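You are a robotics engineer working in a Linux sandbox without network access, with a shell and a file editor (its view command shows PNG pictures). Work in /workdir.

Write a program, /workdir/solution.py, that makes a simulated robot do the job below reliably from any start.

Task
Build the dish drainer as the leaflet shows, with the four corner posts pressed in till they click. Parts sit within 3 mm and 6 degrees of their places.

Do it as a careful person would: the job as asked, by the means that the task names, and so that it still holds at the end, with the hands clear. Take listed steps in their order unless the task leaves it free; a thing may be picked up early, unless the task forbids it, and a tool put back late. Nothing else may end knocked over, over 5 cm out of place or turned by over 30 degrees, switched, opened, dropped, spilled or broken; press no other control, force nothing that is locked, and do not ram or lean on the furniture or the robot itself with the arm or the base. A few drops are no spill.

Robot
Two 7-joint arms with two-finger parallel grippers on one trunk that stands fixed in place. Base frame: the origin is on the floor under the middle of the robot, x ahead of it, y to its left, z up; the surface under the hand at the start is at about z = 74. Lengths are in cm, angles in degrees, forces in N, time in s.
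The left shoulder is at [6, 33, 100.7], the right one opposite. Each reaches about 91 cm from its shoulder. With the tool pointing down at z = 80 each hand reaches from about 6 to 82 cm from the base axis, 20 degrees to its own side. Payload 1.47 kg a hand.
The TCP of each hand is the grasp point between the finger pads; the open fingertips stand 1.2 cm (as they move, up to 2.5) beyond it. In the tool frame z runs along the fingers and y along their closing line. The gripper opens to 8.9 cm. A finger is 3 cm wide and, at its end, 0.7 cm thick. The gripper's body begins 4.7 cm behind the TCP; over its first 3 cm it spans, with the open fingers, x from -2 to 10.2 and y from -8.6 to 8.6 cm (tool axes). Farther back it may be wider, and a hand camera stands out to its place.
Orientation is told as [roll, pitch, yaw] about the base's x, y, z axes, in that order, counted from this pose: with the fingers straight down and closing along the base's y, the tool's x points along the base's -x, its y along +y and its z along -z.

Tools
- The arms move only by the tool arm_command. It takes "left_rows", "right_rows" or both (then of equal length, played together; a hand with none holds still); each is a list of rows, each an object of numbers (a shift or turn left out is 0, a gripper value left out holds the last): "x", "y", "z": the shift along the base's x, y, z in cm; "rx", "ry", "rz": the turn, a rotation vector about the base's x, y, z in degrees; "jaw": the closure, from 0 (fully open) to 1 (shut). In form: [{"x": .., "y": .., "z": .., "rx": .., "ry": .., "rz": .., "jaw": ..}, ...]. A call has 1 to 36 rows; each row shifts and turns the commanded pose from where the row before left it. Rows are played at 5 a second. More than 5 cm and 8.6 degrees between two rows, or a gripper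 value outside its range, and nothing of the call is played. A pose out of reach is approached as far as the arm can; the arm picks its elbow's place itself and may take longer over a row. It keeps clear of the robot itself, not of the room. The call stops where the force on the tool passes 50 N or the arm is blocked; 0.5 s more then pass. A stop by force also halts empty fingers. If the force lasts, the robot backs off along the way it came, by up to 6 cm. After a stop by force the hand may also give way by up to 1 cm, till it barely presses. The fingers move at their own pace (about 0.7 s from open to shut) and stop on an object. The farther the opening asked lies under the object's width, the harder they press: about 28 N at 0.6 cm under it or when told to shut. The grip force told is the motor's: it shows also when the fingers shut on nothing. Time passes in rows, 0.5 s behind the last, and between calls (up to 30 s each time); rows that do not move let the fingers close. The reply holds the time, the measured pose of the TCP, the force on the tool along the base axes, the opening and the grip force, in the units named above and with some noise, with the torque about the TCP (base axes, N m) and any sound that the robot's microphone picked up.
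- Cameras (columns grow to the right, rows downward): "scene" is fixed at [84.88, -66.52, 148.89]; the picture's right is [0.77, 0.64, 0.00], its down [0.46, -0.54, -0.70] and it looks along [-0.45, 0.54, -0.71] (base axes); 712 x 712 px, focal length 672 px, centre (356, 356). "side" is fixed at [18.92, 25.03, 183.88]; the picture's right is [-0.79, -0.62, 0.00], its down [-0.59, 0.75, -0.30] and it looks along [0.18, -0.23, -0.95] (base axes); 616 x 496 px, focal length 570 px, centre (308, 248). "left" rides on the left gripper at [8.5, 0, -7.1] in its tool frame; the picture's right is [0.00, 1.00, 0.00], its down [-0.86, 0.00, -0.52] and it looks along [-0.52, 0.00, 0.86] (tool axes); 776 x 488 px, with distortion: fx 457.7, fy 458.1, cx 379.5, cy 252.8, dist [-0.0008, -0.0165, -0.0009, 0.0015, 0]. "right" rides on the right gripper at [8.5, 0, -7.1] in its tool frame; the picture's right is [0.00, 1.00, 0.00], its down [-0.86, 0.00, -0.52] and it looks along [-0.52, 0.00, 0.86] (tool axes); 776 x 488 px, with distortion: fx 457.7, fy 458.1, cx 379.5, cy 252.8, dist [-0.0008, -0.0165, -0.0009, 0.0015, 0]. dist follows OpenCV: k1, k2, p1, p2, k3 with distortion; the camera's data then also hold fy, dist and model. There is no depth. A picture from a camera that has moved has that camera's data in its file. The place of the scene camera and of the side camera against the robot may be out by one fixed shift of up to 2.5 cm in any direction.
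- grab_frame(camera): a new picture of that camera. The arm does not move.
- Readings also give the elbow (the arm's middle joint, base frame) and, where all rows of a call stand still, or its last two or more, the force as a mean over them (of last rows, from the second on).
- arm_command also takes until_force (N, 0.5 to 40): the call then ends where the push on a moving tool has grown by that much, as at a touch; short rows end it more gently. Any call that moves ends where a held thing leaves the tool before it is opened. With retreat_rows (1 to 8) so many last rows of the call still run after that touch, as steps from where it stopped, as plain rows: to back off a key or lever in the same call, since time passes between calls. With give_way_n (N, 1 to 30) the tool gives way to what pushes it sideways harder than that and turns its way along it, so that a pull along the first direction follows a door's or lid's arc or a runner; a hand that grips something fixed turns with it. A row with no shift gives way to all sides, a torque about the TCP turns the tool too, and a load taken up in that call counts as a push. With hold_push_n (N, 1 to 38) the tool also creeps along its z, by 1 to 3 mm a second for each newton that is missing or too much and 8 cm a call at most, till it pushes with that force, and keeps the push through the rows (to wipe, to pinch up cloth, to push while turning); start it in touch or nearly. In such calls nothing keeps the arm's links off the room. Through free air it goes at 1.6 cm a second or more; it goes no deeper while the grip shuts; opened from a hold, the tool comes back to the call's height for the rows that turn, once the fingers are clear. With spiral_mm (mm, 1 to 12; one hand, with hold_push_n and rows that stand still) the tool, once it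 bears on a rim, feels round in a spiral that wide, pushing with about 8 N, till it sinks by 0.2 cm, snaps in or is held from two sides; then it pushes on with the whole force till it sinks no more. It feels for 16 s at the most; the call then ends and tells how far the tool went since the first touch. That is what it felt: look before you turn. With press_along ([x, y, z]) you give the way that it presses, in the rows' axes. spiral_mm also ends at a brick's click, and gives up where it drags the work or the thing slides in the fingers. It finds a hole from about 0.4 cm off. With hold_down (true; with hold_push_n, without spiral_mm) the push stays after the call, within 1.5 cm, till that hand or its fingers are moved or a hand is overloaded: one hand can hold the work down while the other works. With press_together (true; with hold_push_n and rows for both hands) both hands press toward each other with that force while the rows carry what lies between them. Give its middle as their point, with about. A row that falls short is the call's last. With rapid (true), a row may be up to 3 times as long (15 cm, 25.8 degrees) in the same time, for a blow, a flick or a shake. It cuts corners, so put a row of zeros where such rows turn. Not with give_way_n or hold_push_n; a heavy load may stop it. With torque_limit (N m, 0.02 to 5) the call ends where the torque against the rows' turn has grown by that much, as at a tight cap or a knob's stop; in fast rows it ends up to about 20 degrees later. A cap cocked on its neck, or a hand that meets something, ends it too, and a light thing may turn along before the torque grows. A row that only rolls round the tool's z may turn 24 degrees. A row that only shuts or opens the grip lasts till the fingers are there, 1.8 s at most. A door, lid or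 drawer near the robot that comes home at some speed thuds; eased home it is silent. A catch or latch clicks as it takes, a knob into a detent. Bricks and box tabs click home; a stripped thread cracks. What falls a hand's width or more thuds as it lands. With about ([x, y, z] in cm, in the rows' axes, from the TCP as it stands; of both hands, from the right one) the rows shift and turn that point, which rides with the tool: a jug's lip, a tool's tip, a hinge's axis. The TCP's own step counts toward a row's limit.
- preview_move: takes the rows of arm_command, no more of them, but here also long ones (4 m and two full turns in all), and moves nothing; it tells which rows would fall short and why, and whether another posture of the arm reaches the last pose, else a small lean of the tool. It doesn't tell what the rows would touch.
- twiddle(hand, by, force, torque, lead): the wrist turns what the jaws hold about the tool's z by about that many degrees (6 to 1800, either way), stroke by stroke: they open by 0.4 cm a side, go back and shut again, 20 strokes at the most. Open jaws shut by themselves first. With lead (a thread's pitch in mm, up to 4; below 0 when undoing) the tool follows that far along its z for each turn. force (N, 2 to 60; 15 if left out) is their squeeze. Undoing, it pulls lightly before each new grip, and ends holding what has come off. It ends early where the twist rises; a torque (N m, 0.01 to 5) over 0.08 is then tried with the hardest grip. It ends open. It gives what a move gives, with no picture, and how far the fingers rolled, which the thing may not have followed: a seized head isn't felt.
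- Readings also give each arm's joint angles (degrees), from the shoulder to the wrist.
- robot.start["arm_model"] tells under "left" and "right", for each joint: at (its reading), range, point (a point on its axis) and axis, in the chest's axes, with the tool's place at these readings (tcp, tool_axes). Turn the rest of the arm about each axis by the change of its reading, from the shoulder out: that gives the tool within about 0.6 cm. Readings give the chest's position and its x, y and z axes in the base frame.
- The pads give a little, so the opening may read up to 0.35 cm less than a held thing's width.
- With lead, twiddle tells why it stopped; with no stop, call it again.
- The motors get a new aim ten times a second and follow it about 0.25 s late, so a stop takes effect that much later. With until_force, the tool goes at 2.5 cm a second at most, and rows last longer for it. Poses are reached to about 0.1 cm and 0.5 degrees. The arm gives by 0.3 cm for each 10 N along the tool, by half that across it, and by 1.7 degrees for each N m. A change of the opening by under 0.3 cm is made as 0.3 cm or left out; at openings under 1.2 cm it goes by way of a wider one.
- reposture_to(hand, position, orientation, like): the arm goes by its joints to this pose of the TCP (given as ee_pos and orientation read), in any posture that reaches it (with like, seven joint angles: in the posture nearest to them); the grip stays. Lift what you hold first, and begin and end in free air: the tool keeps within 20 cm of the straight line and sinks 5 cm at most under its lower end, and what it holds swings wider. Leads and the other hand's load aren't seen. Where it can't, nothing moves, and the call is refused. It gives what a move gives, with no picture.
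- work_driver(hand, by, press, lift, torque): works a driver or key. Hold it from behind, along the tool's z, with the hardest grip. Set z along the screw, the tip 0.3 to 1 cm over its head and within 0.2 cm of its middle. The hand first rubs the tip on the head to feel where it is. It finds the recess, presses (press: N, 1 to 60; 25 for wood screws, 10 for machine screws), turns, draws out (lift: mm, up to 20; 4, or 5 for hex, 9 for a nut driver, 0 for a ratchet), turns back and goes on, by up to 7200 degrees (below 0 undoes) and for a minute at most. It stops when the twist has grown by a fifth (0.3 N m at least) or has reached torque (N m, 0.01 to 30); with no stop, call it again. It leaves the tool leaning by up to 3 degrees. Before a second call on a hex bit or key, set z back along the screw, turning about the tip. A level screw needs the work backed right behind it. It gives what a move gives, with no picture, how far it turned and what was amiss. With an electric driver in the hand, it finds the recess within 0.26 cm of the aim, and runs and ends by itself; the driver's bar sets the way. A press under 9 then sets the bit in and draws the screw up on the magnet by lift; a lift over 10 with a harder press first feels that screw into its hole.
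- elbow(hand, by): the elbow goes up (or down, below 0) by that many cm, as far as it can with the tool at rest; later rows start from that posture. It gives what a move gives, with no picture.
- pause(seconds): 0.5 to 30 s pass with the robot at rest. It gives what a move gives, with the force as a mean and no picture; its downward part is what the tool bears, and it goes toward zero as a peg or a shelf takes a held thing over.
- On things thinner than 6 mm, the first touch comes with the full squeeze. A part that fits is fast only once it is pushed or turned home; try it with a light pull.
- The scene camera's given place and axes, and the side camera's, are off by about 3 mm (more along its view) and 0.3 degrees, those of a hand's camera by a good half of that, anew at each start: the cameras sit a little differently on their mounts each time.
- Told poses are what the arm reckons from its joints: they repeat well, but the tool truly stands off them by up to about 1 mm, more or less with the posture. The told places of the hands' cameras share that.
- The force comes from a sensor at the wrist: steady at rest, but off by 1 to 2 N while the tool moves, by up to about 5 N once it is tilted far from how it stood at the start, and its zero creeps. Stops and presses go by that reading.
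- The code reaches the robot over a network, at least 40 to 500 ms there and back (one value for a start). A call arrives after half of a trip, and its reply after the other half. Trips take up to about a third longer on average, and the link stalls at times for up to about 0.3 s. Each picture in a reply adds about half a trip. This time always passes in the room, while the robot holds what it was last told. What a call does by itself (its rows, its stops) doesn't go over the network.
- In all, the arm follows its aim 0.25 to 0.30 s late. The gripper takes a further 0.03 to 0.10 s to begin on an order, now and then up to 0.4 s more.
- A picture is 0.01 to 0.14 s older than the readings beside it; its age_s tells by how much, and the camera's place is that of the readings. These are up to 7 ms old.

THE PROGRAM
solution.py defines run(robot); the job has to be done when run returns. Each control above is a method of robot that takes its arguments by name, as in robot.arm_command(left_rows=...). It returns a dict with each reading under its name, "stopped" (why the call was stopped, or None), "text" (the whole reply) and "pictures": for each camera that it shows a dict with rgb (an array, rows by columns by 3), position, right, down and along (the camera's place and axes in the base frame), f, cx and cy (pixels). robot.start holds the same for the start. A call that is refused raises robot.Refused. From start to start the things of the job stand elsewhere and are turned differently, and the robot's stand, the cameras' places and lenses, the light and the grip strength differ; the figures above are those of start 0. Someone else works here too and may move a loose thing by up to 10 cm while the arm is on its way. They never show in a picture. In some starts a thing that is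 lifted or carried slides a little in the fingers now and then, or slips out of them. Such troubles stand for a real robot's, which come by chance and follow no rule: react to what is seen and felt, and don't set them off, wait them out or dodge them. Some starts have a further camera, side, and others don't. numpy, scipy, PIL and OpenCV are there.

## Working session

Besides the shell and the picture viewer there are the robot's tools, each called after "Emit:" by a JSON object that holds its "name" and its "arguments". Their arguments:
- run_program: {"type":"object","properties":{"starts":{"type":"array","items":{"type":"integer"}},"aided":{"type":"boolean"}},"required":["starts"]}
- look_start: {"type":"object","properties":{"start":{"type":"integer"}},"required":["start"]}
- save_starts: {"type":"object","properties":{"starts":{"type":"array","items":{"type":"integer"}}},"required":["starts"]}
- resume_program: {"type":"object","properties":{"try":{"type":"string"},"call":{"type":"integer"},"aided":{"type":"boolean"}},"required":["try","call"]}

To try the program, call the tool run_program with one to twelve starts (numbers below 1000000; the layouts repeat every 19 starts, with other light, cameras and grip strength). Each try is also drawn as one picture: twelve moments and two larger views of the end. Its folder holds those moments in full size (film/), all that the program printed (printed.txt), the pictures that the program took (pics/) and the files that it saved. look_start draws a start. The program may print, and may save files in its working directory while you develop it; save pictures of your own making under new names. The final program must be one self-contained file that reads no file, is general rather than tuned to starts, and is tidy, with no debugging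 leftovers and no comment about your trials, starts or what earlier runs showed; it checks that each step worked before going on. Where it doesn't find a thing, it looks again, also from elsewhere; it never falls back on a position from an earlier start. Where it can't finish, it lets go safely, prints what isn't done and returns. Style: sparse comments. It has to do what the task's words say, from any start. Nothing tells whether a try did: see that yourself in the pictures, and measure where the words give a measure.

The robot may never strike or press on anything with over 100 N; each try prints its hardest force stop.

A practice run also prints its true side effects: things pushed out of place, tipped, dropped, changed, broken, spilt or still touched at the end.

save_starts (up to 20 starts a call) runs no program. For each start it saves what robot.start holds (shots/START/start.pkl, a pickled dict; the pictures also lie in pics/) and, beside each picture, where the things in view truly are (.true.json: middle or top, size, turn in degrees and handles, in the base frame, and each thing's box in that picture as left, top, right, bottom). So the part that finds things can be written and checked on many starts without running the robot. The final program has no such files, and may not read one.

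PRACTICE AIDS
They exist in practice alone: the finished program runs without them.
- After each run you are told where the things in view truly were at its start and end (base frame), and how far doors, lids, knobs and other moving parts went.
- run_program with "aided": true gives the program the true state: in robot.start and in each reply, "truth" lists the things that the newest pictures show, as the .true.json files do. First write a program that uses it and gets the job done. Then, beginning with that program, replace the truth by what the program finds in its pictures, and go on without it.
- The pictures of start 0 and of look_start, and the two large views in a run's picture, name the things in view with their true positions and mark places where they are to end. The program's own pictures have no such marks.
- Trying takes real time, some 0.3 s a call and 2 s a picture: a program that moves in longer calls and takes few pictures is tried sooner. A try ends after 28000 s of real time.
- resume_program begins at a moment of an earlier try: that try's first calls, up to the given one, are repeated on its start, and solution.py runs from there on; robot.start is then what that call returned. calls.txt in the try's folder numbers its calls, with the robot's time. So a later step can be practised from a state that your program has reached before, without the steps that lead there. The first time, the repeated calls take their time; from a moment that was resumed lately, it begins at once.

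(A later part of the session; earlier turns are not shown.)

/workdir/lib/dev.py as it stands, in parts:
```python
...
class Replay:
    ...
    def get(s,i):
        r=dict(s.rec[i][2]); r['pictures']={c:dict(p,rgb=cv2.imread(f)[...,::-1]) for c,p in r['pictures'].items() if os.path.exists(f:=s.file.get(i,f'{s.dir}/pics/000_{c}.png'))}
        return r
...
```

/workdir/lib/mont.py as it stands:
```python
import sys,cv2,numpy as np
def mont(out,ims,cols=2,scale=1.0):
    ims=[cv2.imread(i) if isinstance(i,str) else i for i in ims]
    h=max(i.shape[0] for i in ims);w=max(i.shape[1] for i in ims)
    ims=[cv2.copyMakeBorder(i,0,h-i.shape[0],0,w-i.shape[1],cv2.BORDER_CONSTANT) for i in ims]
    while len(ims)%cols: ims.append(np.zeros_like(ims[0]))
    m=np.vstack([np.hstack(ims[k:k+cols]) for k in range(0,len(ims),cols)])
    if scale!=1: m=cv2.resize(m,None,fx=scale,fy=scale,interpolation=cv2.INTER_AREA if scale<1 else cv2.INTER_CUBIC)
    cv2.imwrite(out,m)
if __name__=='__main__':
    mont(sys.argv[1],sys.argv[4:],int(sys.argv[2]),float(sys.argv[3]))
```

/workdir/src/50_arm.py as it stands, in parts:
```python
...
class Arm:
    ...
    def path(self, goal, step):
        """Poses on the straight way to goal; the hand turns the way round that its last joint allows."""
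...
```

View /workdir/v/a.png

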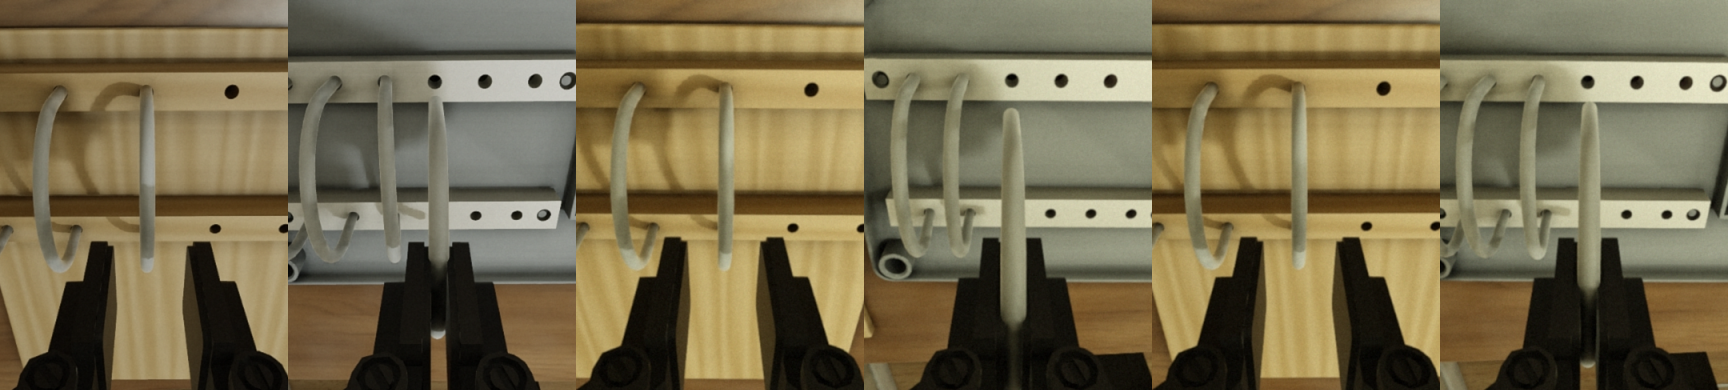

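```bash
cd /workdir; for s in 3 8 11 17; do echo "-- $s"; grep -e "check hoop" -e straighten -e "==" runs/012_start$s/log.txt | awk '/==/{if($3!="hoop"&&$3!=k)printf " [%s]",$3; else if($3=="hoop") printf " |"; k=$3} /check/{split($8,a,"|"); printf " %s",$9} /straighten/{printf " S(%s,%s,%s)",$4,substr($5,1,5),$8}' ; echo; done; python - <<'E'
import sys; sys.path.insert(0,'lib')
from dev import *
r=Replay('012_start16')
for i in range(59,84):
    n,k,rep,c=r.rec[i]
    if 'left_elbow' in rep and ('left_rows' in k or k.get('hand')=='left'): print(i,n[:3],rep['left_ee_pos'],rep['left_orientation'],rep['left_elbow'],rep['left_joint angles'],(rep['stopped'] or '')[30:60])
print(r.start['arm_model']['left'])
E
```

```text
-- 3
 [runner] | -0.3 | -0.7 | -0.4 | 4.9 5.1 S(0.01,-0.06,0.92) -0.5 | 4.0 4.1 S(0.07,-0.03,0.85) 5.2 S(0.03,-0.01,0.88) -0.1 | 4.8 5.1 S(0.09,0.07|,0.75) -0.4 [holder] [divider] [post] [rail] [peg] -0.1 -0.1 0.0 -0.0 -0.1 -0.4
-- 8
 [runner] | -0.2 | -0.2 | 0.3 | -2.1 -2.1 S(-0.00,0.02|,0.81) 2.4 S(-0.02,-0.07,0.81) 0.2 | -0.2 | 2.7 3.0 S(0.12,-0.05,0.93) 0.1 [holder] [divider] [post] [rail] [peg] 0.1 0.1 0.7 0.6 -0.3 0.4
-- 11
 [runner] | 0.1 | 0.1 | 0.2 | -0.1 | -0.5 | -0.1 [holder] [divider] [post] [rail] [peg] 0.0 0.1 0.3 -0.4 -0.0 -0.2
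-- 17
 [runner] | 3.3 3.4 S(-0.02,-0.04,0.93) 3.9 S(-0.12,-0.07,0.87) -0.7 | 4.9 5.1 S(-0.01,-0.06,0.93) 5.2 S(0.05,0.01|,0.87) 5.2 | -0.7 | 4.9 5.0 S(-0.01,-0.06,0.75) 5.0 S(-0.02,-0.04,0.93) -0.6 | -0.6 | 5.1 5.3 S(0.05,-0.04,0.84) 5.2 S(-0.03,0.03|,0.93) -0.4 [holder] [divider] [post] [rail] [peg] -0.2 5.2 -0.5 -0.4 -0.2 -0.4 5.1 S(0.44,-0.12,1.41) 5.0 S(0.40,-0.12,1.41) 5.1 -0.1 5.1 3.8 -0.5 -0.2 -0.4 5.0 S(-0.02,-0.05,0.93) -1.2 3.8 S(0.27,-0.14,1.44) 4.0 S(-0.01,-0.05,0.87) -0.6 -0.2 -0.5 -0.6 3.9 -0.2 -0.5 3.8 S(0.27,-0.14,1.44) 3.9 S(0.33,-0.14,1.44) 4.0
60 arm [38.99, 16.36, 100.37] [0.3, 5.1, 66.9] [3.31, 39.61, 129.59] [51.0, -22.6, -23.7, 131.4, -4.0, 69.3, -82.8] 
61 elb [38.99, 16.36, 100.37] [0.3, 5.1, 66.9] [3.31, 39.61, 129.59] [51.0, -22.6, -23.7, 131.4, -4.0, 69.3, -82.8] 
62 arm [38.01, 17.24, 99.34] [0.6, 4.9, 74.1] [2.19, 40.32, 129.3] [48.8, -25.0, -22.3, 135.2, -4.6, 67.8, -75.8] 
63 elb [38.01, 17.23, 99.29] [0.7, 4.9, 74.0] [2.3, 40.29, 129.29] [48.8, -25.0, -22.3, 135.2, -4.6, 67.7, -75.8] 
64 arm [34.92, 19.8, 95.89] [1.8, 2.6, 95.9] [-0.78, 41.69, 128.41] [43.4, -31.1, -18.6, 145.6, -7.1, 64.5, -53.7] 
65 elb [34.95, 19.82, 95.89] [1.9, 2.5, 95.8] [-0.7, 41.69, 128.41] [43.4, -31.0, -18.7, 145.5, -7.0, 64.6, -53.9] 
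66 arm [31.98, 22.5, 92.44] [1.7, 1.2, 117.4] [-4.28, 42.0, 127.08] [35.7, -37.2, -14.3, 155.8, -7.4, 60.9, -34.8] 
67 elb [31.99, 22.49, 92.46] [1.8, 1.2, 117.2] [-4.28, 42.0, 127.08] [35.8, -37.2, -14.4, 155.8, -7.5, 60.9, -34.8] 
68 arm [29.03, 25.04, 89.2] [0.7, 0.5, 138.9] [-8.4, 41.6, 125.29] [27.8, -44.3, -9.8, 165.8, -7.1, 58.1, -16.6] 
69 elb [29.02, 25.03, 89.21] [0.7, 0.4, 138.8] [-8.3, 41.59, 125.3] [27.9, -44.2, -9.8, 165.7, -7.1, 58.1, -16.7] 
70 arm [26.96, 26.86, 86.85] [0.1, 0.0, 153.4] [-11.12, 40.7, 123.81] [22.4, -49.2, -7.1, 172.2, -6.3, 56.8, -5.4] 
71 elb [26.97, 26.85, 86.85] [0.1, 0.0, 153.4] [-11.12, 40.7, 123.81] [22.4, -49.1, -7.1, 172.2, -6.3, 56.8, -5.5] 
72 arm [27.01, 26.71, 86.99] [0.1, 0.0, 153.4] [-11.0, 40.8, 123.81] [22.6, -49.1, -7.0, 172.0, -6.1, 57.0, -5.2] 
74 elb [26.99, 26.71, 86.99] [0.1, 0.0, 153.4] [-11.0, 40.8, 123.81] [22.6, -49.1, -6.9, 172.0, -6.1, 57.0, -5.2] 
75 arm [26.66, 26.84, 86.79] [0.1, 0.1, 145.7] [-11.19, 41.51, 123.42] [23.9, -50.2, -8.7, 172.7, -7.8, 57.4, -11.8] 
76 elb [26.66, 26.83, 86.81] [0.1, 0.1, 145.8] [-11.19, 41.51, 123.42] [23.9, -50.2, -8.6, 172.7, -7.8, 57.4, -11.7] 
77 arm [26.1, 27.49, 86.15] [0.3, -1.3, 129.1] [-11.21, 41.7, 123.4] [24.0, -50.3, -9.8, 173.5, -9.4, 58.0, -28.0] the arm was blocked (forearm o
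78 arm [26.1, 27.48, 86.15] [0.4, -1.3, 129.1] [-11.21, 41.7, 123.4] [24.0, -50.3, -9.9, 173.5, -9.4, 58.0, -28.0] 
79 arm [26.06, 27.44, 90.14] [0.3, -1.2, 129.1] [-12.59, 42.41, 121.89] [24.6, -54.6, -8.6, 168.5, -8.0, 67.2, -28.0] 
80 arm [26.08, 27.43, 90.15] [0.3, -1.3, 129.1] [-12.6, 42.4, 122.0] [24.6, -54.4, -8.7, 168.4, -8.0, 67.2, -28.0] 
81 elb [26.08, 27.43, 90.15] [0.3, -1.3, 129.1] [-12.6, 42.4, 122.0] [24.6, -54.4, -8.7, 168.4, -8.0, 67.2, -28.0] 
82 arm [25.77, 27.56, 90.66] [0.2, -1.9, 124.7] [-13.09, 41.71, 121.8] [22.9, -55.0, -6.2, 167.9, -6.5, 68.8, -33.4] the arm was blocked (forearm o
83 arm [25.76, 27.56, 90.65] [0.3, -1.9, 124.7] [-13.09, 41.71, 121.8] [22.9, -55.0, -6.2, 167.9, -6.5, 68.9, -33.4] 
{'at': [33.58, -11.89, 4.76, 115.48, 1.03, 76.45, -142.01], 'range': [[-175.0, 175.0], [-116.0, 118.0], [-175.0, 175.0], [-3.0, 181.0], [-175.0, 175.0], [-95.0, 178.0], [-175.0, 175.0]], 'point': [[6.0, 33.0, 0.0], [6.0, 33.0, 0.0], [0.97, 36.34, 28.67], [4.99, 33.15, 29.75], [32.58, 11.42, 29.21], [32.58, 11.42, 29.21], [38.56, 6.75, 19.51]], 'axis': [[0.0, 0.0, -1.0], [0.5531, 0.8331, 0.0], [0.1717, -0.114, -0.9785], [0.6188, 0.7854, 0.0171], [-0.7659, 0.5983, 0.2355], [0.6156, 0.7881, -0.0003], [0.0012, -0.0005, 1.0]], 'slides': [False, False, False, False, False, False, False], 'tcp': [38.54, 6.76, 4.53], 'tool_axes': [[-1.0, 0.0001, 0.0012], [0.0001, 1.0, 0.0005], [-0.0012, 0.0005, -1.0]]}
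```

```bash
cd /workdir && ls && wc -l src/*.py && cat src/10_geom.py src/20_shapes.py
```

```text
build.py
ev.sh
lg.sh
lib
pics
runs
shots
solution.py
src
src_v1
src_v2
start0
t1.py
t2.py
t3.py
t4.py
t5.py
t6.py
t7.py
t8.py
t9.py
v
  129 src/10_geom.py
  255 src/20_shapes.py
  157 src/30_fit.py
  170 src/40_find.py
  150 src/50_arm.py
  161 src/60_plan.py
  507 src/70_job.py
 1529 total
"""Builds the dish drainer: every part is located by fitting its edge model to hand-camera
pictures, carried by whichever arm can reach, and inserted under sight and touch."""
import functools
import itertools
from collections import namedtuple

import cv2
import numpy as np
from numpy.linalg import inv
from scipy import fft
from scipy.optimize import linear_sum_assignment
from scipy.spatial.transform import Rotation

EX, EY, EZ = np.eye(3)
TABLE = 74.0


# ---------------------------------------------------------------- frames

def frame(p=(0, 0, 0), yaw=0., pitch=0., roll=0.):
    T = np.eye(4)
    T[:3, :3] = Rotation.from_euler('xyz', [roll, pitch, yaw], degrees=True).as_matrix()
    T[:3, 3] = p
    return T


def twist(v):
    T = np.eye(4)
    T[:3, :3] = Rotation.from_rotvec(v[3:]).as_matrix()
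    T[:3, 3] = v[:3]
    return T


def untwist(T):
    return np.r_[T[:3, 3], Rotation.from_matrix(T[:3, :3]).as_rotvec()]


def put(T, p):
    return np.asarray(p, float) @ T[:3, :3].T + T[:3, 3]


def shifted(T, d):
    U = T.copy()
    U[:3, 3] += d
    return U


def turned(T, R, point):
    """T turned by R about a point, both given in the frame that T stands in."""
    return frame(point) @ R @ frame(np.negative(point)) @ T


def norm(v):
    return np.linalg.norm(v, axis=-1)


def unit(v):
    v = np.asarray(v, float)
    return v / np.maximum(norm(v), 1e-9)[..., None]


def yaw_of(T):
    return np.degrees(np.arctan2(T[1, 0], T[0, 0]))


def angle(a, b):
    return np.degrees(np.arccos(np.clip(unit(a) @ unit(b), -1, 1)))


def wrap(a):
    return (a + 180.) % 360. - 180.


def along(a, b):
    """A frame midway between a and b whose z runs from a to b."""
    z = unit(np.subtract(b, a))
    x = unit(np.cross(EY if abs(z[1]) < .9 else EX, z))
    T = np.eye(4)
    T[:3] = np.c_[x, np.cross(z, x), z, np.add(a, b) / 2]
    return T


class Solids:
    """Boxes and cylinders: frames, half sizes, roundness and the body that each belongs to."""

    def __init__(self, items):
        self.items = items
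        self.T = np.array([i[0] for i in items]).reshape(-1, 4, 4)
        self.half = np.array([i[1] for i in items]).reshape(-1, 3)
        self.round = np.array([i[2] for i in items], bool)
        self.owner = np.array([id(i[3]) for i in items])

    def near(self, p, radius):
        keep = self.distance(np.array([p])).min(0) < radius if self.items else []
        return Solids([i for i, k in zip(self.items, keep) if k])

    def distance(self, P):
        q = np.abs(np.einsum('mji,nmj->nmi', self.T[:, :3, :3], P[:, None] - self.T[:, :3, 3], optimize=True))
        q[:, self.round, 0] = np.hypot(q[:, self.round, 0], q[:, self.round, 1])
        q[:, self.round, 1] = 0
        q -= self.half
        return norm(np.maximum(q, 0)) + np.minimum(q.max(-1), 0)

    def least(self, P, limit):
        """Each point's distance to the nearest solid, told exactly only where it is under limit."""
        extent = np.einsum('mij,mj->mi', np.abs(self.T[:, :3, :3]), self.half) + limit
        close = (np.abs(P[:, None] - self.T[:, :3, 3]) < extent).all(2).any(1)
        gap = np.full(len(P), float(limit))
        if close.any():
            gap[close] = self.distance(P[close]).min(1)
        return gap

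    def hide(self, P, eye, own, margin=.08):
        """Which of the points P on the body own cannot be seen from eye."""
        hidden = np.zeros(len(P), bool)
        to, span = self.T[:, :3, 3] - eye, norm(P - eye)
        d = (P - eye) / span[:, None]
        n, m = np.nonzero((to ** 2).sum(1) - (d @ to.T) ** 2 < (norm(self.half) + 2 * margin) ** 2)
        h = self.half[m] + np.where(self.owner[m] == id(own), -.025, margin)[:, None]
        o = np.einsum('kji,kj->ki', self.T[m, :3, :3], P[n] - self.T[m, :3, 3])
        v = np.einsum('kji,kj->ki', self.T[m, :3, :3], -d[n]) + 1e-9
        t0, t1 = (-h - o) / v, (h - o) / v
        lo, hi = np.minimum(t0, t1), np.maximum(t0, t1)
        k = self.round[m]
        a, b = (v[k, :2] ** 2).sum(1), (o[k, :2] * v[k, :2]).sum(1)
        root = np.sqrt(np.maximum(b * b - a * ((o[k, :2] ** 2).sum(1) - h[k, 0] ** 2), 0))
        lo[k, :2], hi[k, :2] = ((-b - root) / a)[:, None], ((-b + root) / a)[:, None]
        hidden[n[np.minimum(hi.min(1), span[n]) > np.maximum(lo.max(1), .3) + 1e-6]] = True
        return hidden


# ---------------------------------------------------------------- the parts

class Shape:
    """Edge samples and solids of a part; its origin is the middle of its underside and z is up.
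    A sample is a point and a tangent. It may tell the way to its brighter side; on a rounded
    outline it has a signed radius and may tell which way that outline faces."""

    def __init__(self):
        self.rows, self.solids = [], []

    def edge(self, P, tangent, bright=0., radius=0., facing=0.):
        n = np.ones((len(P), 3))
        self.rows.append(np.c_[P, n * unit(tangent), n * bright, n * facing, n[:, 0] * radius])

    def line(self, a, b, step=.4, **marks):
        n = max(2, round(norm(np.subtract(b, a)) / step))
        self.edge(a + np.outer((np.arange(n) + .5) / n, np.subtract(b, a)), np.subtract(b, a), **marks)

    def circle(self, x, y, z, r, bright=0, n=16):
        a = (np.arange(n) + .5) * 2 * np.pi / n
        out = np.c_[np.cos(a), np.sin(a), 0 * a]
        self.edge((x, y, z) + r * out, np.cross(EZ, out), bright * out)

    def outline(self, x, y, z, hx, hy, corner=0., bright=0, step=.4):
        a, b, q = hx - corner, hy - corner, np.radians([15, 45, 75])
        for s, t in SIGNS:
            self.line((x + s * hx, y, z), (x + s * hx, y + t * b, z), step, bright=bright * s * EX)
            self.line((x, y + t * hy, z), (x + s * a, y + t * hy, z), step, bright=bright * t * EY)
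            if corner:
                out = np.c_[s * np.cos(q), t * np.sin(q), 0 * q]
                self.edge((x + s * a, y + t * b, z) + corner * out, np.cross(EZ, out), bright * out)

    def box(self, x, y, z0, z1, hx, hy, is_round=False):
        self.solids.append((frame((x, y, (z0 + z1) / 2)), (hx, hy, (z1 - z0) / 2), is_round))

    def walls(self, x, z0, z1, hx, hy, thick):
        for s in (-1, 1):
            self.box(x + s * (hx - thick / 2), 0, z0, z1, thick / 2, hy)
            self.box(x, s * (hy - thick / 2), z0, z1, hx, thick / 2)

    def block(self, x, y, z0, z1, hx, hy, foot=True, step=.4):
        self.box(x, y, z0, z1, hx, hy)
        for z in (z1, z0)[:1 + foot]:
            self.outline(x, y, z, hx, hy, step=step)
        for s, t in SIGNS:
            self.line((x + s * hx, y + t * hy, z0), (x + s * hx, y + t * hy, z1), step)

    def bevel(self, a, b, r, facing, step=.4):
        for s in (-r, r):
            self.line(a, b, step, radius=s, facing=unit(facing))

    def rod(self, a, b, r, step=.25):
        self.solids.append((along(a, b), (r, r, norm(np.subtract(b, a)) / 2), True))
        self.bevel(a, b, r, (0, 0, 0), step)

    def done(self):
        E = np.vstack(self.rows)
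        self.P, self.tangent, self.bright, self.facing, self.radius = E[:, :3], E[:, 3:6], E[:, 6:9], E[:, 9:12], E[:, 12]
        self.skin = np.vstack([put(F, box_skin(np.multiply(half, (.85, .85, 1) if is_round else 1), .7))
                               for F, half, is_round in self.solids])
        self.core = np.vstack([put(F, box_skin(np.multiply(half, .4), .7)) for F, half, _ in self.solids])
        self.middle = (self.skin.min(0) + self.skin.max(0)) / 2
        return self

    def lowest(self, T):
        def bottom(F, half, is_round):
            slope = np.abs(F[2, :3])
            return F[2, 3] - slope[2] * half[2] - (half[0] * norm(slope[:2]) if is_round else slope[:2] @ half[:2])
        return min(bottom(T @ F, half, is_round) for F, half, is_round in self.solids)


def box_skin(half, step):
    """Points spread over the surface of a box."""
    P = np.stack(np.meshgrid(*(np.linspace(-h, h, int(np.ceil(2 * h / step)) + 1) for h in half)), -1).reshape(-1, 3)
    return P[(np.abs(P) > np.subtract(half, 1e-6)).any(1)]


SIGNS = list(itertools.product((-1, 1), repeat=2))
FLOOR, SOCKET_TOP, PIN_TOP, FRAME_TOP = .72, 2.45, 2.12, 1.89
SOCKET_X, SOCKET_Y, RUNNER_X, RUNNER_Y, FRAME_X = 12.2, 8.2, -3.2, 4., 9.4
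HOOP_HOLES, PEG_HOLES, SHOULDER = (np.arange(6) - 2.5) * 2.5, (-4.5, 4.5), 6.6


def base_shape():
    s = Shape()
    s.box(0, 0, 0, FLOOR, 14, 10)
    s.walls(0, 0, 1.98, 14, 10, .28)
    s.outline(0, 0, 1.98, 14, 10, 1.24, step=.8)
    s.outline(0, 0, 1.98, 13.72, 9.72, .96, 1, .8)
    s.walls(FRAME_X, 0, FRAME_TOP, 2.86, 4.61, .3)
    s.outline(FRAME_X, 0, FRAME_TOP, 2.86, 4.61, bright=-1)
    s.outline(FRAME_X, 0, FRAME_TOP, 2.56, 4.31, bright=1)
    for i, j in SIGNS:
        x, y = i * SOCKET_X, j * SOCKET_Y
        s.box(x, y, 0, SOCKET_TOP, 1.1, 1.1, True)
        s.circle(x, y, SOCKET_TOP, 1.1, -1, 32)
        s.circle(x, y, SOCKET_TOP, .715, 1, 32)
        x, y = RUNNER_X + i * 7.9, j * RUNNER_Y
        s.rod((x, y, FLOOR + .1), (x, y, PIN_TOP - .35), .4)
        s.circle(x, y, PIN_TOP, .24, -1, 10)
    return s.done()


def bar_shape(hx, hy, height, holes):
    s = Shape()
    s.block(0, 0, 0, height, hx, hy)
    for (x, r), z in itertools.product(holes, (0, height)):
        s.circle(x, 0, z, r, 1, 14)
    return s.done()


def hoop_shape():
    s = Shape()
    a = np.radians(np.arange(0, 181, 15))
    path = np.vstack([(0, 4, .3), np.c_[0 * a, 4.01 * np.cos(a), 4.05 + 4.01 * np.sin(a)], (0, -4, .3)])
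    for p, q in zip(path, path[1:]):
        s.rod(p, q, .3, .35)
    for y in (-4, 4):
        s.circle(0, y, 0, .16, n=12)
    return s.done()


def holder_shape():
    s = Shape()
    a, b = 1.8, 3.55
    s.box(0, 0, 0, 7.9, 2.47, b)
    s.box(0, 0, 0, 7.9, a, 4.22)
    s.outline(0, 0, 8.5, 2.19, 3.94, .26, 1)
    for i in (-1, 1):
        s.box(i * 2.37, 0, 7.9, 8.4, .08, b)
        s.box(0, i * 4.12, 7.9, 8.4, a, .08)
        for z, r, up in ((8.37, .13, 1), (.3, .3, -1)):
            s.bevel((i * (2.5 - r), -b, z), (i * (2.5 - r), b, z), r, (i, 0, up))
            s.bevel((-a, i * (4.25 - r), z), (a, i * (4.25 - r), z), r, (0, i, up))
    for i, j in SIGNS:
        s.box(i * a, j * b, 0, 7.9, .68, .68, True)
        s.bevel((i * a, j * b, .3), (i * a, j * b, 8.2), .7, (i, j, 0))
        for k in (-1, 1):
            s.line((i * 1.98, j * .32 + k * .13, 8.08), (i * 2.2, j * .32 + k * .13, 8.08), .08, bright=-k * EY)
    return s.done()


def divider_shape():
    s = Shape()
    s.block(0, 0, 0, 9.85, 2.125, .15, step=.3)
    return s.done()


def post_shape():
    s = Shape()
    s.rod((0, 0, .2), (0, 0, SHOULDER), .7)
    s.rod((0, 0, SHOULDER), (0, 0, 7.75), .4)
    s.circle(0, 0, .2, .7, n=24)
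    s.circle(0, 0, SHOULDER, .7, n=24)
    s.circle(0, 0, 8.1, .24, n=10)
    return s.done()


def peg_shape():
    s = Shape()
    s.rod((0, 0, .35), (0, 0, 1.2), .4)
    s.rod((0, 0, 1.2), (0, 0, 5.22), .63)
    s.rod((0, 0, 5.22), (0, 0, 6.2), .65)
    for z, r, n in ((0, .24, 12), (1.2, .63, 20), (5.22, .65, 20), (6.4, .45, 14)):
        s.circle(0, 0, z, r, n=n)
    return s.done()


def board_shape(hx, hy, bars):
    s = Shape()
    s.block(0, 0, 0, 1, hx, hy, False, .8)
    for x, y, top, bx, by in bars:
        s.block(x, y, 1, top, bx, by, False, .6)
    return s.done()


def leaflet_shape():
    """The leaflet on its stand; its origin is the middle of its lower edge."""
    s = Shape()
    s.box(9.5, 0, 0, .2, 9.5, 21)
    s.solids.append((frame(pitch=32) @ frame((.3, 0, 15)), (.3, 21.5, 15), False))
    s.line((0, -21, .1), (0, 21, .1), bright=EX)
    return s.done()


SHAPES = dict(
    base=base_shape(), hoop=hoop_shape(), holder=holder_shape(), divider=divider_shape(), post=post_shape(), peg=peg_shape(),
    runner=bar_shape(8.8, 1., 1.6, [(-7.9, .4), (7.9, .4)] + [(x, .315) for x in HOOP_HOLES]),
    rail=bar_shape(13.5, .9, 1.4, [(x, .425) for x in (-SOCKET_X, SOCKET_X) + PEG_HOLES]),
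    leaflet=leaflet_shape(),
    tray=board_shape(14.48, 14, [(0, 10.8, 3., 12.5, 1.4), (0, 5.5, 2.6, 12.5, 1.1), (-7, -1, 3.2, 1.2, 2.8)]),
    rack=board_shape(14.48, 13, [(4, 0, 3.42, .9, 12), (12, 0, 3.42, .9, 12)]))


BARS = ('runner', 'rail')


class Body:
    """A thing in the room; its pose is kept against its parent (another body, a hand or the room)."""

    def __init__(self, kind, local, parent=None):
        self.kind, self.local, self.parent = kind, local, parent

    @property
    def shape(self):
        return SHAPES[self.kind]

    def pose(self, view=None):
        return self.local if self.parent is None else self.parent.pose(view) @ self.local

    def middle(self):
        return put(self.pose(), self.shape.middle)

    def attach(self, parent):
        T = self.pose()
        self.parent = parent
        self.local = T if parent is None else inv(parent.pose()) @ T

    def line(self):
        return [self] + (self.parent.line() if isinstance(self.parent, Body) else [])

    def solids(self, view=None):
        T = self.pose(view)
        return [(T @ F, half, is_round, self) for F, half, is_round in self.shape.solids]


def finger_reach(width):
    """How far the fingertips stand beyond the TCP at this opening."""
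    return np.interp(width, (0, 1.5, 3, 4.5, 6, 7.5, 8.9), (2.5, 2.52, 2.48, 2.35, 2.12, 1.75, 1.2))


def hand_boxes(width):
    """The gripper as boxes in the tool frame, each as its x, y and z range."""
    w, tip = width / 2, finger_reach(width)
    out, low = np.interp(width, (0, 3, 6, 8.9), (5.3, 6.5, 7.8, 8.7)), np.interp(width, (0, 3, 6, 8.9), (3.6, 4., 4.8, 6.))
    half = [(1.55, w, w + .7, tip - 3.9, tip), (.8, w + .7, w + 1.3, tip - 3.9, tip - .8),
            (1.5, w, w + 1.75, tip - 7.3, tip - 3.9), (.75, w + 1.7, w + 2.8, tip - 7.3, tip - 4.9),
            (.75, w + 2.7, out, -low - 3.5, -low + .4)]
    boxes = [(-x, x, *sorted((s * y0, s * y1)), z0, z1) for x, y0, y1, z0, z1 in half for s in (-1, 1)]
    return boxes + [(-2.8, 3., -5., 5., -9., -4.5), (-3.8, 3.8, -5., 5., -20., -9.), (-5.9, -3., -2.2, 2.2, -11.8, -7.9),
                    (7.2, 10.9, -1.8, 1.8, -9.8, -6.2), (3., 8., -.6, .6, -12.5, -9.)]


def hand_solids(T, width):
    return [(T @ frame(np.reshape(b, (3, 2)).mean(1)), np.diff(np.reshape(b, (3, 2))).ravel() / 2, False, None)
            for b in hand_boxes(width)]


@functools.cache
def hand_skin(width):
    """Points on the gripper and the clearance that each of them needs."""
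    skins = [put(T, box_skin(half, .5 if i < 4 else 1.4)) for i, (T, half, _, _) in enumerate(hand_solids(np.eye(4), width))]
    return np.vstack(skins), np.concatenate([np.full(len(P), .11 if i < 4 else .6) for i, P in enumerate(skins)])
```

```bash
cd /workdir && cat src/30_fit.py src/40_find.py
```

```text
# ---------------------------------------------------------------- pictures and edge fitting

class View:
    """One undistorted picture, with the hands as they stood. The camera is told @ lens.local."""

    def __init__(self, picture, lens, hands):
        self.K = np.array([[picture['f'], 0, picture['cx']], [0, picture.get('fy', picture['f']), picture['cy']], [0, 0, 1.]])
        rgb = np.ascontiguousarray(picture['rgb'], np.float32)
        self.size = rgb.shape[1::-1]
        grid = cv2.initUndistortRectifyMap(self.K, np.array(picture.get('dist', [0] * 5), float), None, self.K, self.size, cv2.CV_32F)
        rgb = cv2.remap(rgb, *grid, cv2.INTER_CUBIC, borderMode=cv2.BORDER_REPLICATE)
        light = rgb @ np.float32([.3, .55, .15])
        warm = cv2.GaussianBlur(rgb[..., 0] - rgb[..., 2], (0, 0), .9)
        self.image = cv2.GaussianBlur(np.dstack([light, warm]), (0, 0), .7)
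        self.told, self.lens, self.hands = told_camera(picture), lens, hands
        self.slack = Body(None, np.eye(4))

    def camera(self):
        return shifted(self.told @ self.lens.local, self.slack.local[:3, 3])

    def project(self, P):
        c = put(inv(self.camera()), P)
        z = np.maximum(c[..., 2:], 1e-3)
        return c[..., :2] / z * self.K.diagonal()[:2] + self.K[:2, 2], c

    def inside(self, uv, pad=3):
        return ((uv > pad) & (uv < np.array(self.size) - 1 - pad)).all(-1)

    def sample(self, uv):
        uv = uv.astype(np.float32)
        return cv2.remap(self.image, uv[..., 0], uv[..., 1], cv2.INTER_CUBIC, borderMode=cv2.BORDER_REPLICATE)

    def blockers(self, bodies):
        hands = [s for T, w in self.hands.values() for s in hand_solids(T, w) if norm(s[0][:3, 3] - self.told[:3, 3]) > 5]
        return Solids([s for b in bodies for s in b.solids(self)] + hands)


def told_camera(picture):
    T = np.eye(4)
    T[:3, :3] = Rotation.from_matrix(np.c_[picture['right'], picture['down'], picture['along']]).as_matrix()
    T[:3, 3] = picture['position']
    return T


class Edges:
    """The samples of one body that show in one view, and the picture's edges near each of them."""

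    def __init__(self, view, body, blockers):
        self.view, self.body, self.index = view, body, np.arange(len(body.shape.P))
        P, tangent, _ = self.world()
        eye = view.camera()[:3, 3]
        uv, c = view.project(P)
        s, T = body.shape, body.pose(view)
        faces = (unit(put(inv(T), P) - s.P) * s.facing).sum(1) >= .68 * norm(s.facing)
        k = np.flatnonzero(faces & view.inside(uv) & (c[:, 2] > 3) & (norm(np.cross(tangent, unit(eye - P))) > .2))
        self.index = k[~blockers.hide(P[k], eye, body)]

    def world(self):
        s, k, T = self.body.shape, self.index, self.body.pose(self.view)
        P, tangent = put(T, s.P[k]), s.tangent[k] @ T[:3, :3].T
        across = unit(np.cross(tangent, self.view.camera()[:3, 3] - P))
        return P + across * s.radius[k, None], tangent, s.bright[k] @ T[:3, :3].T

    def search(self, reach):
        """Finds the four strongest edges across each sample, within reach (cm) of it."""
        P, tangent, bright = self.world()
        uv, c = self.view.project(P)
        t = unit(self.view.project(P + .01 * tangent)[0] - uv)
        self.normal = t[:, ::-1] * (1, -1)
        sign = np.sign(((self.view.project(P + .01 * bright)[0] - uv) * self.normal).sum(1))[:, None]
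        self.scale = self.view.K[0, 0] / c[:, 2]
        n = int(min(40, reach * self.scale.max() + 3) * 2)
        s = np.arange(-n, n + 1) / 2
        profile = sum(self.view.sample((uv + o * t)[:, None] + s[:, None] * self.normal[:, None]) for o in (-1.2, 0, 1.2)) / 3
        g = profile[:, 2:] - profile[:, :-2]
        power = np.hypot(g[..., 0], .8 * g[..., 1]) * np.where(sign * g[..., 0] < 0, .15, 1)
        power /= 1.5 + .025 * profile[:, 1:-1, 0]
        a, b, d = power[:, :-2], power[:, 1:-1], power[:, 2:]
        peak = np.where((b > a) & (b >= d), b, 0)
        best = np.argsort(-peak, axis=1)[:, :4]
        place = s[2:-2] + .25 * (a - d) / np.minimum(a - 2 * b + d, -1e-6)
        self.place = np.take_along_axis(place, best, 1) + (uv * self.normal).sum(1)[:, None]
        strength = np.take_along_axis(peak, best, 1) ** 2
        self.strength = strength / (1.5 + strength)

    def match(self, spread):
        """Each sample's way to its edge (pixels), its weight, and how that way changes as the point moves."""
        P = self.world()[0]
        uv, c = self.view.project(P)
        off = self.place - (uv * self.normal).sum(1)[:, None]
        sigma = np.maximum(spread * self.scale, .55)[:, None]
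        w = self.strength * np.exp(-.5 * (off / sigma) ** 2)
        total = w.sum(1) + 1e-9
        nf = self.normal * self.view.K.diagonal()[:2] / c[:, 2:]
        slope = np.c_[nf, -(nf * c[:, :2]).sum(1) / c[:, 2]] @ self.view.camera()[:3, :3].T
        return P, (w * off).sum(1) / total, total / (total + .3) / sigma[:, 0] ** 2, slope

    def support(self):
        off = self.place - (self.view.project(self.world()[0])[0] * self.normal).sum(1)[:, None]
        return (self.strength * np.exp(-.5 * (off / np.maximum(.035 * self.scale, 1.)[:, None]) ** 2)).max(1)


class Free:
    """Lets a body move in a fit, by about shift (cm) and turn (degrees) along and about the axes of
    pivot, a frame in the body's own coordinates."""

    def __init__(self, body, shift, turn, pivot=np.eye(4)):
        self.body, self.pivot, self.start, self.x = body, pivot, body.local.copy(), np.zeros(6)
        self.sigma = np.r_[np.ones(3) * shift, np.radians(np.ones(3) * turn)] + 1e-5

    def step(self, dx):
        self.x += dx
        self.body.local = self.start @ self.pivot @ twist(self.x) @ inv(self.pivot)

    def slopes(self, edges, P, slope):
        view = edges.view
        if self.body is view.slack:
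            return np.c_[-slope, 0 * slope]
        if self.body is view.lens:
            F, slope = view.camera(), -slope
        elif self.body in edges.body.line():
            F = self.body.pose(view) @ self.pivot
        else:
            return None
        return np.c_[slope @ F[:3, :3], np.cross(P - F[:3, 3], slope) @ F[:3, :3]]


def fit(views, bodies, free, scene, reach=.4):
    """Moves the free bodies till the edges of bodies lie on those in the views. Returns for each body
    the share of its visible samples that found an edge, and their number."""
    spreads = [s for s in (1., .6, .35, .2, .12, .07) if s < reach] + [.04, .02]
    prior = np.concatenate([f.sigma for f in free]) ** -2 if free else None
    for stage, spread in enumerate(spreads if free else spreads[-1:]):
        if stage == 0 or spread in (.2, .04):
            sets = []
            for view in views:
                blockers = view.blockers(scene)
                sets += [e for e in (Edges(view, b, blockers) for b in bodies) if len(e.index) > 3]
        for e in sets:
            e.search(2.5 * spread)
        for _ in range(4 if free else 0):
            H, g = np.diag(prior), -prior * np.concatenate([f.x for f in free])
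            for e in sets:
                P, off, weight, slope = e.match(spread)
                blocks = [(i, J) for i, J in enumerate(f.slopes(e, P, slope) for f in free) if J is not None]
                if blocks:
                    k = np.concatenate([np.arange(6) + 6 * i for i, _ in blocks])
                    J = np.hstack([J for _, J in blocks])
                    JW = J.T * weight * .3
                    H[np.ix_(k, k)] += JW @ J
                    g[k] += JW @ off
            for f, dx in zip(free, np.linalg.solve(H, g).reshape(-1, 6)):
                f.step(dx)
    found = {b: np.concatenate([e.support() for e in sets if e.body is b] + [[]]) for b in bodies}
    return {b: (s.mean() if len(s) else 0., len(s)) for b, s in found.items()}


# ---------------------------------------------------------------- searching the table

CELL = .2


class TopView:
    """Pictures laid flat at chosen heights: how edges run there and how much it looks like wood.
    What the hands or the known bodies cover is left out."""

    def __init__(self, views, centre, half, known):
        self.views, self.known, self.levels = views, known, {}
        self.corner = np.subtract(centre[:2], half)
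        self.shape = np.ceil(2 * np.ones(2) * half / CELL).astype(int)
        self.padded = [fft.next_fast_len(n + 120, True) for n in self.shape]

    def clear(self, view, z):
        mask = np.ones(view.size[::-1], np.uint8)
        for T, half, _, _ in view.blockers(self.known).items:
            P = put(T, np.array(list(itertools.product(*zip(np.negative(half) - .1, np.add(half, .1))))))
            uv, c = view.project(P)
            if P[:, 2].max() > z and c[:, 2].min() > 1:
                cv2.fillConvexPoly(mask, cv2.convexHull(uv.round().astype(np.int32)), 0)
        return mask

    def level(self, z):
        if z not in self.levels:
            P = np.dstack([np.moveaxis(np.indices(self.shape), 0, -1) * CELL + self.corner, np.full(self.shape, z)])
            total = np.zeros((*self.shape, 5), np.float32)
            for view in self.views:
                uv, c = view.project(P)
                uv = uv.clip(-9, 9999).astype(np.float32)
                seen = cv2.remap(self.clear(view, z), uv[..., 0], uv[..., 1], cv2.INTER_NEAREST) * (c[..., 2] > 3)
                flat = cv2.remap(cv2.GaussianBlur(view.image, (0, 0), .8), uv[..., 0], uv[..., 1], cv2.INTER_LINEAR)
                light = np.maximum(flat[..., 0], 0) + 25
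                flat = np.dstack([np.log(light), flat[..., 1] / light])
                gx, gy = np.gradient(flat, axis=(0, 1))
                xx, xy, yy = (gx * gx).sum(-1), (gx * gy).sum(-1), (gy * gy).sum(-1)
                runs = cv2.GaussianBlur(np.dstack([xx - yy, 2 * xy]) / (xx + yy + .06 ** 2)[..., None], (0, 0), .8)
                total += np.dstack([runs, flat, np.ones(self.shape)]) * cv2.erode(seen, np.ones((3, 3)))[..., None]
            seen = np.minimum(total[..., 4:], 1)
            field = total[..., :4] / (total[..., 4:] + 1e-3)
            around = cv2.GaussianBlur(np.dstack([field[..., 2:], seen]), (0, 0), 12)
            field[..., 2:] += (1 - seen) * around[..., :2] / (around[..., 2:] + 1e-4)
            self.levels[z] = fft.rfft2(np.moveaxis(field, -1, 0), self.padded)
        return self.levels[z]

    def score(self, plan, yaw, tone):
        """How well a plan, turned by yaw, fits with its middle on each cell."""
        P, across, inner, outer, top = plan

        def stamp(points, values):
            grid = np.zeros(self.padded, np.float32)
            np.add.at(grid, tuple((put(frame(yaw=yaw), points)[:, :2] / -CELL).round().astype(int).T), values)
            return fft.rfft2(grid)

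        def cells(spectrum):
            return fft.irfft2(spectrum, self.padded)[:self.shape[0], :self.shape[1]]

        heights, turn, edges = np.round(P[:, 2]), 2 * (across + np.radians(yaw)), 0
        for z in np.unique(heights):
            k = heights == z
            field = self.level(round(P[k, 2].mean(), 1))
            edges += field[0] * stamp(P[k], np.cos(turn[k])) + field[1] * stamp(P[k], np.sin(turn[k]))
        if not tone:
            return cells(edges) / len(P)
        field = self.level(top)
        step = stamp(np.vstack([inner, outer]), np.r_[np.full(len(inner), 1 / len(inner)), np.full(len(outer), -1 / len(outer))])
        contrast = cells((float(np.sign(tone)) * .4 * field[2] - field[3]) * step)
        return cells(edges) / len(P) + abs(tone) * contrast.clip(-1, .45)


def plan_of(kind, rest):
    """What shows from above of a part resting at the pose rest: level edges, inside and surroundings."""
    body = Body(kind, rest)
    s, solids = body.shape, Solids(body.solids())
    P, tangent = put(rest, s.P), s.tangent @ rest[:3, :3].T
    across = unit(np.cross(tangent, EZ))
    P = P + across * s.radius[:, None]
    sky = rest[:3, 3] + 1e4 * EZ
    k = (abs(tangent[:, 2]) < .3) & ~solids.hide(P, sky, body) & (P[:, 2] > P[:, 2].max() - 2.6)
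    k &= ~Solids([(T, np.add(h, (.06, .06, 0)), r, o) for T, h, r, o in solids.items]).hide(P + .3 * EZ, sky, body)
    top = round(float(np.median(P[k, 2])), 1)
    lo, hi = P.min(0) - 1.2, P.max(0) + 1.2
    grid = np.stack(np.meshgrid(np.arange(lo[0], hi[0], CELL), np.arange(lo[1], hi[1], CELL), [top - .1]), -1).reshape(-1, 3)
    gap = np.minimum(solids.distance(grid), solids.distance(grid - .6 * EZ)).min(1)
    return P[k], np.arctan2(across[k, 1], across[k, 0]), grid[gap < 0], grid[(gap > .35) & (gap < 1.1)], top


def propose(top, kind, rests, yaws, tone=0., count=4):
    """The best places for a part, as (score, pose). A rest is its pose when lying at x = y = 0."""
    found = []
    for rest in rests:
        plan = plan_of(kind, rest)
        scores = np.array([top.score(plan, yaw, tone) for yaw in yaws])
        best, pick = scores.max(0), scores.argmax(0)
        for _ in range(count):
            i, j = np.unravel_index(best.argmax(), best.shape)
            found.append((best[i, j], frame((*(top.corner + (i * CELL, j * CELL)), 0), yaws[pick[i, j]]) @ rest))
            best[max(0, i - 12):i + 13, max(0, j - 12):j + 13] = -9
    return sorted(found, key=lambda f: -f[0])


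# Pitch and roll in which a part can lie, and whether it is lighter or darker than wood.
LYING = dict(runner=((0, 0), (0, 90)), rail=((0, 0), (0, 90)), holder=((0, 0), (90, 0), (0, 90)), hoop=((90, 0),),
             divider=((0, 90),), post=((90, 0),), peg=((90, 0),))
TONE = dict(runner=1, rail=-1, holder=-1, hoop=.5, divider=1, post=.5, peg=.3)


def resting(kind, pitch, roll, height):
    R = frame(pitch=pitch, roll=roll)
    return shifted(R, np.r_[-put(R, SHAPES[kind].middle)[:2], height - SHAPES[kind].lowest(R)])


def loosely(body, shift, turn):
    return Free(body, shift, turn, frame(body.shape.middle))


def level(body, shift, turn):
    return Free(body, (shift, shift, 0), (0, 0, turn), inv(body.pose()) @ frame(body.middle()))


def rating(share, count):
    return share * count / (count + 20)


def sunk(shape, T, solids, depth):
    """The share of a part's surface that would lie inside other things."""
    return (solids.least(put(T, shape.skin), .1) < -depth).mean()


def flattened(shape, T, solids):
    """The pose like T in which a part lies flat on the table, in the base or on a board."""
    up = max(np.vstack([T[:3, :3].T, -T[:3, :3].T]), key=lambda axis: axis[2])
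    T = turned(T, twist(np.r_[0, 0, 0, unit(np.cross(up, EZ)) * np.radians(angle(up, EZ))]), put(T, shape.middle))
    poses = [shifted(T, (TABLE + z - shape.lowest(T)) * EZ) for z in (0, FLOOR, 1)]
    return min(poses, key=lambda U: sunk(shape, U, solids, .05))


def settle_on(kind, T, views, known, reach):
    """Fits a loose part from the pose T: freely, rocked both ways and flat. Returns its rating and pose."""
    shape, found = SHAPES[kind], []
    for rock in (0, -14, 14) if kind in BARS else (0,):
        body = Body(kind, T @ turned(np.eye(4), frame(roll=rock), shape.middle))
        for turn, span in (((0, 4, 4), reach), (6, .15)) if kind in BARS else ((10, reach),):
            score = rating(*fit(views, [body], [loosely(body, span, turn)], known + [body], span)[body])
        found.append((score, body.local))
    best = max(found, key=lambda f: f[0])
    body = Body(kind, flattened(shape, best[1], Solids([s for b in known for s in b.solids()])))
    if norm(body.middle() - put(best[1], shape.middle)) < .6:
        score = rating(*fit(views, [body], [level(body, .3, 3)], known + [body], .3)[body])
        if score > best[0] - .03:
            return score, body.local
    return best


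def search(kind, views, centre, half, known):
    """The likeliest pose of a loose part near centre, with its rating."""
    shape, top, found = SHAPES[kind], TopView(views, centre, half, known), [(0., None)]
    solids = Solids([s for b in known for s in b.solids()])
    yaws = np.arange(0, 180, 3.) if kind in BARS else np.arange(0, 360, 6.)
    for lie in LYING[kind]:
        for score, start in propose(top, kind, [resting(kind, *lie, z) for z in (TABLE, TABLE + 1)], yaws, TONE[kind], 2)[:3]:
            for yaw in (0, 180) if kind in ('post', 'peg', 'holder') and any(lie) else (0,):
                rated, T = settle_on(kind, turned(start, frame(yaw=yaw), put(start, shape.middle)), views, known, .7)
                dbg('  cand', kind, score, T, rated)
                if sunk(shape, T, solids, .2) < .05 and (solids.least(put(T, shape.core), .1) < 0).mean() < .1:
                    found.append((rated, T))
    return max(found, key=lambda f: f[0])
```

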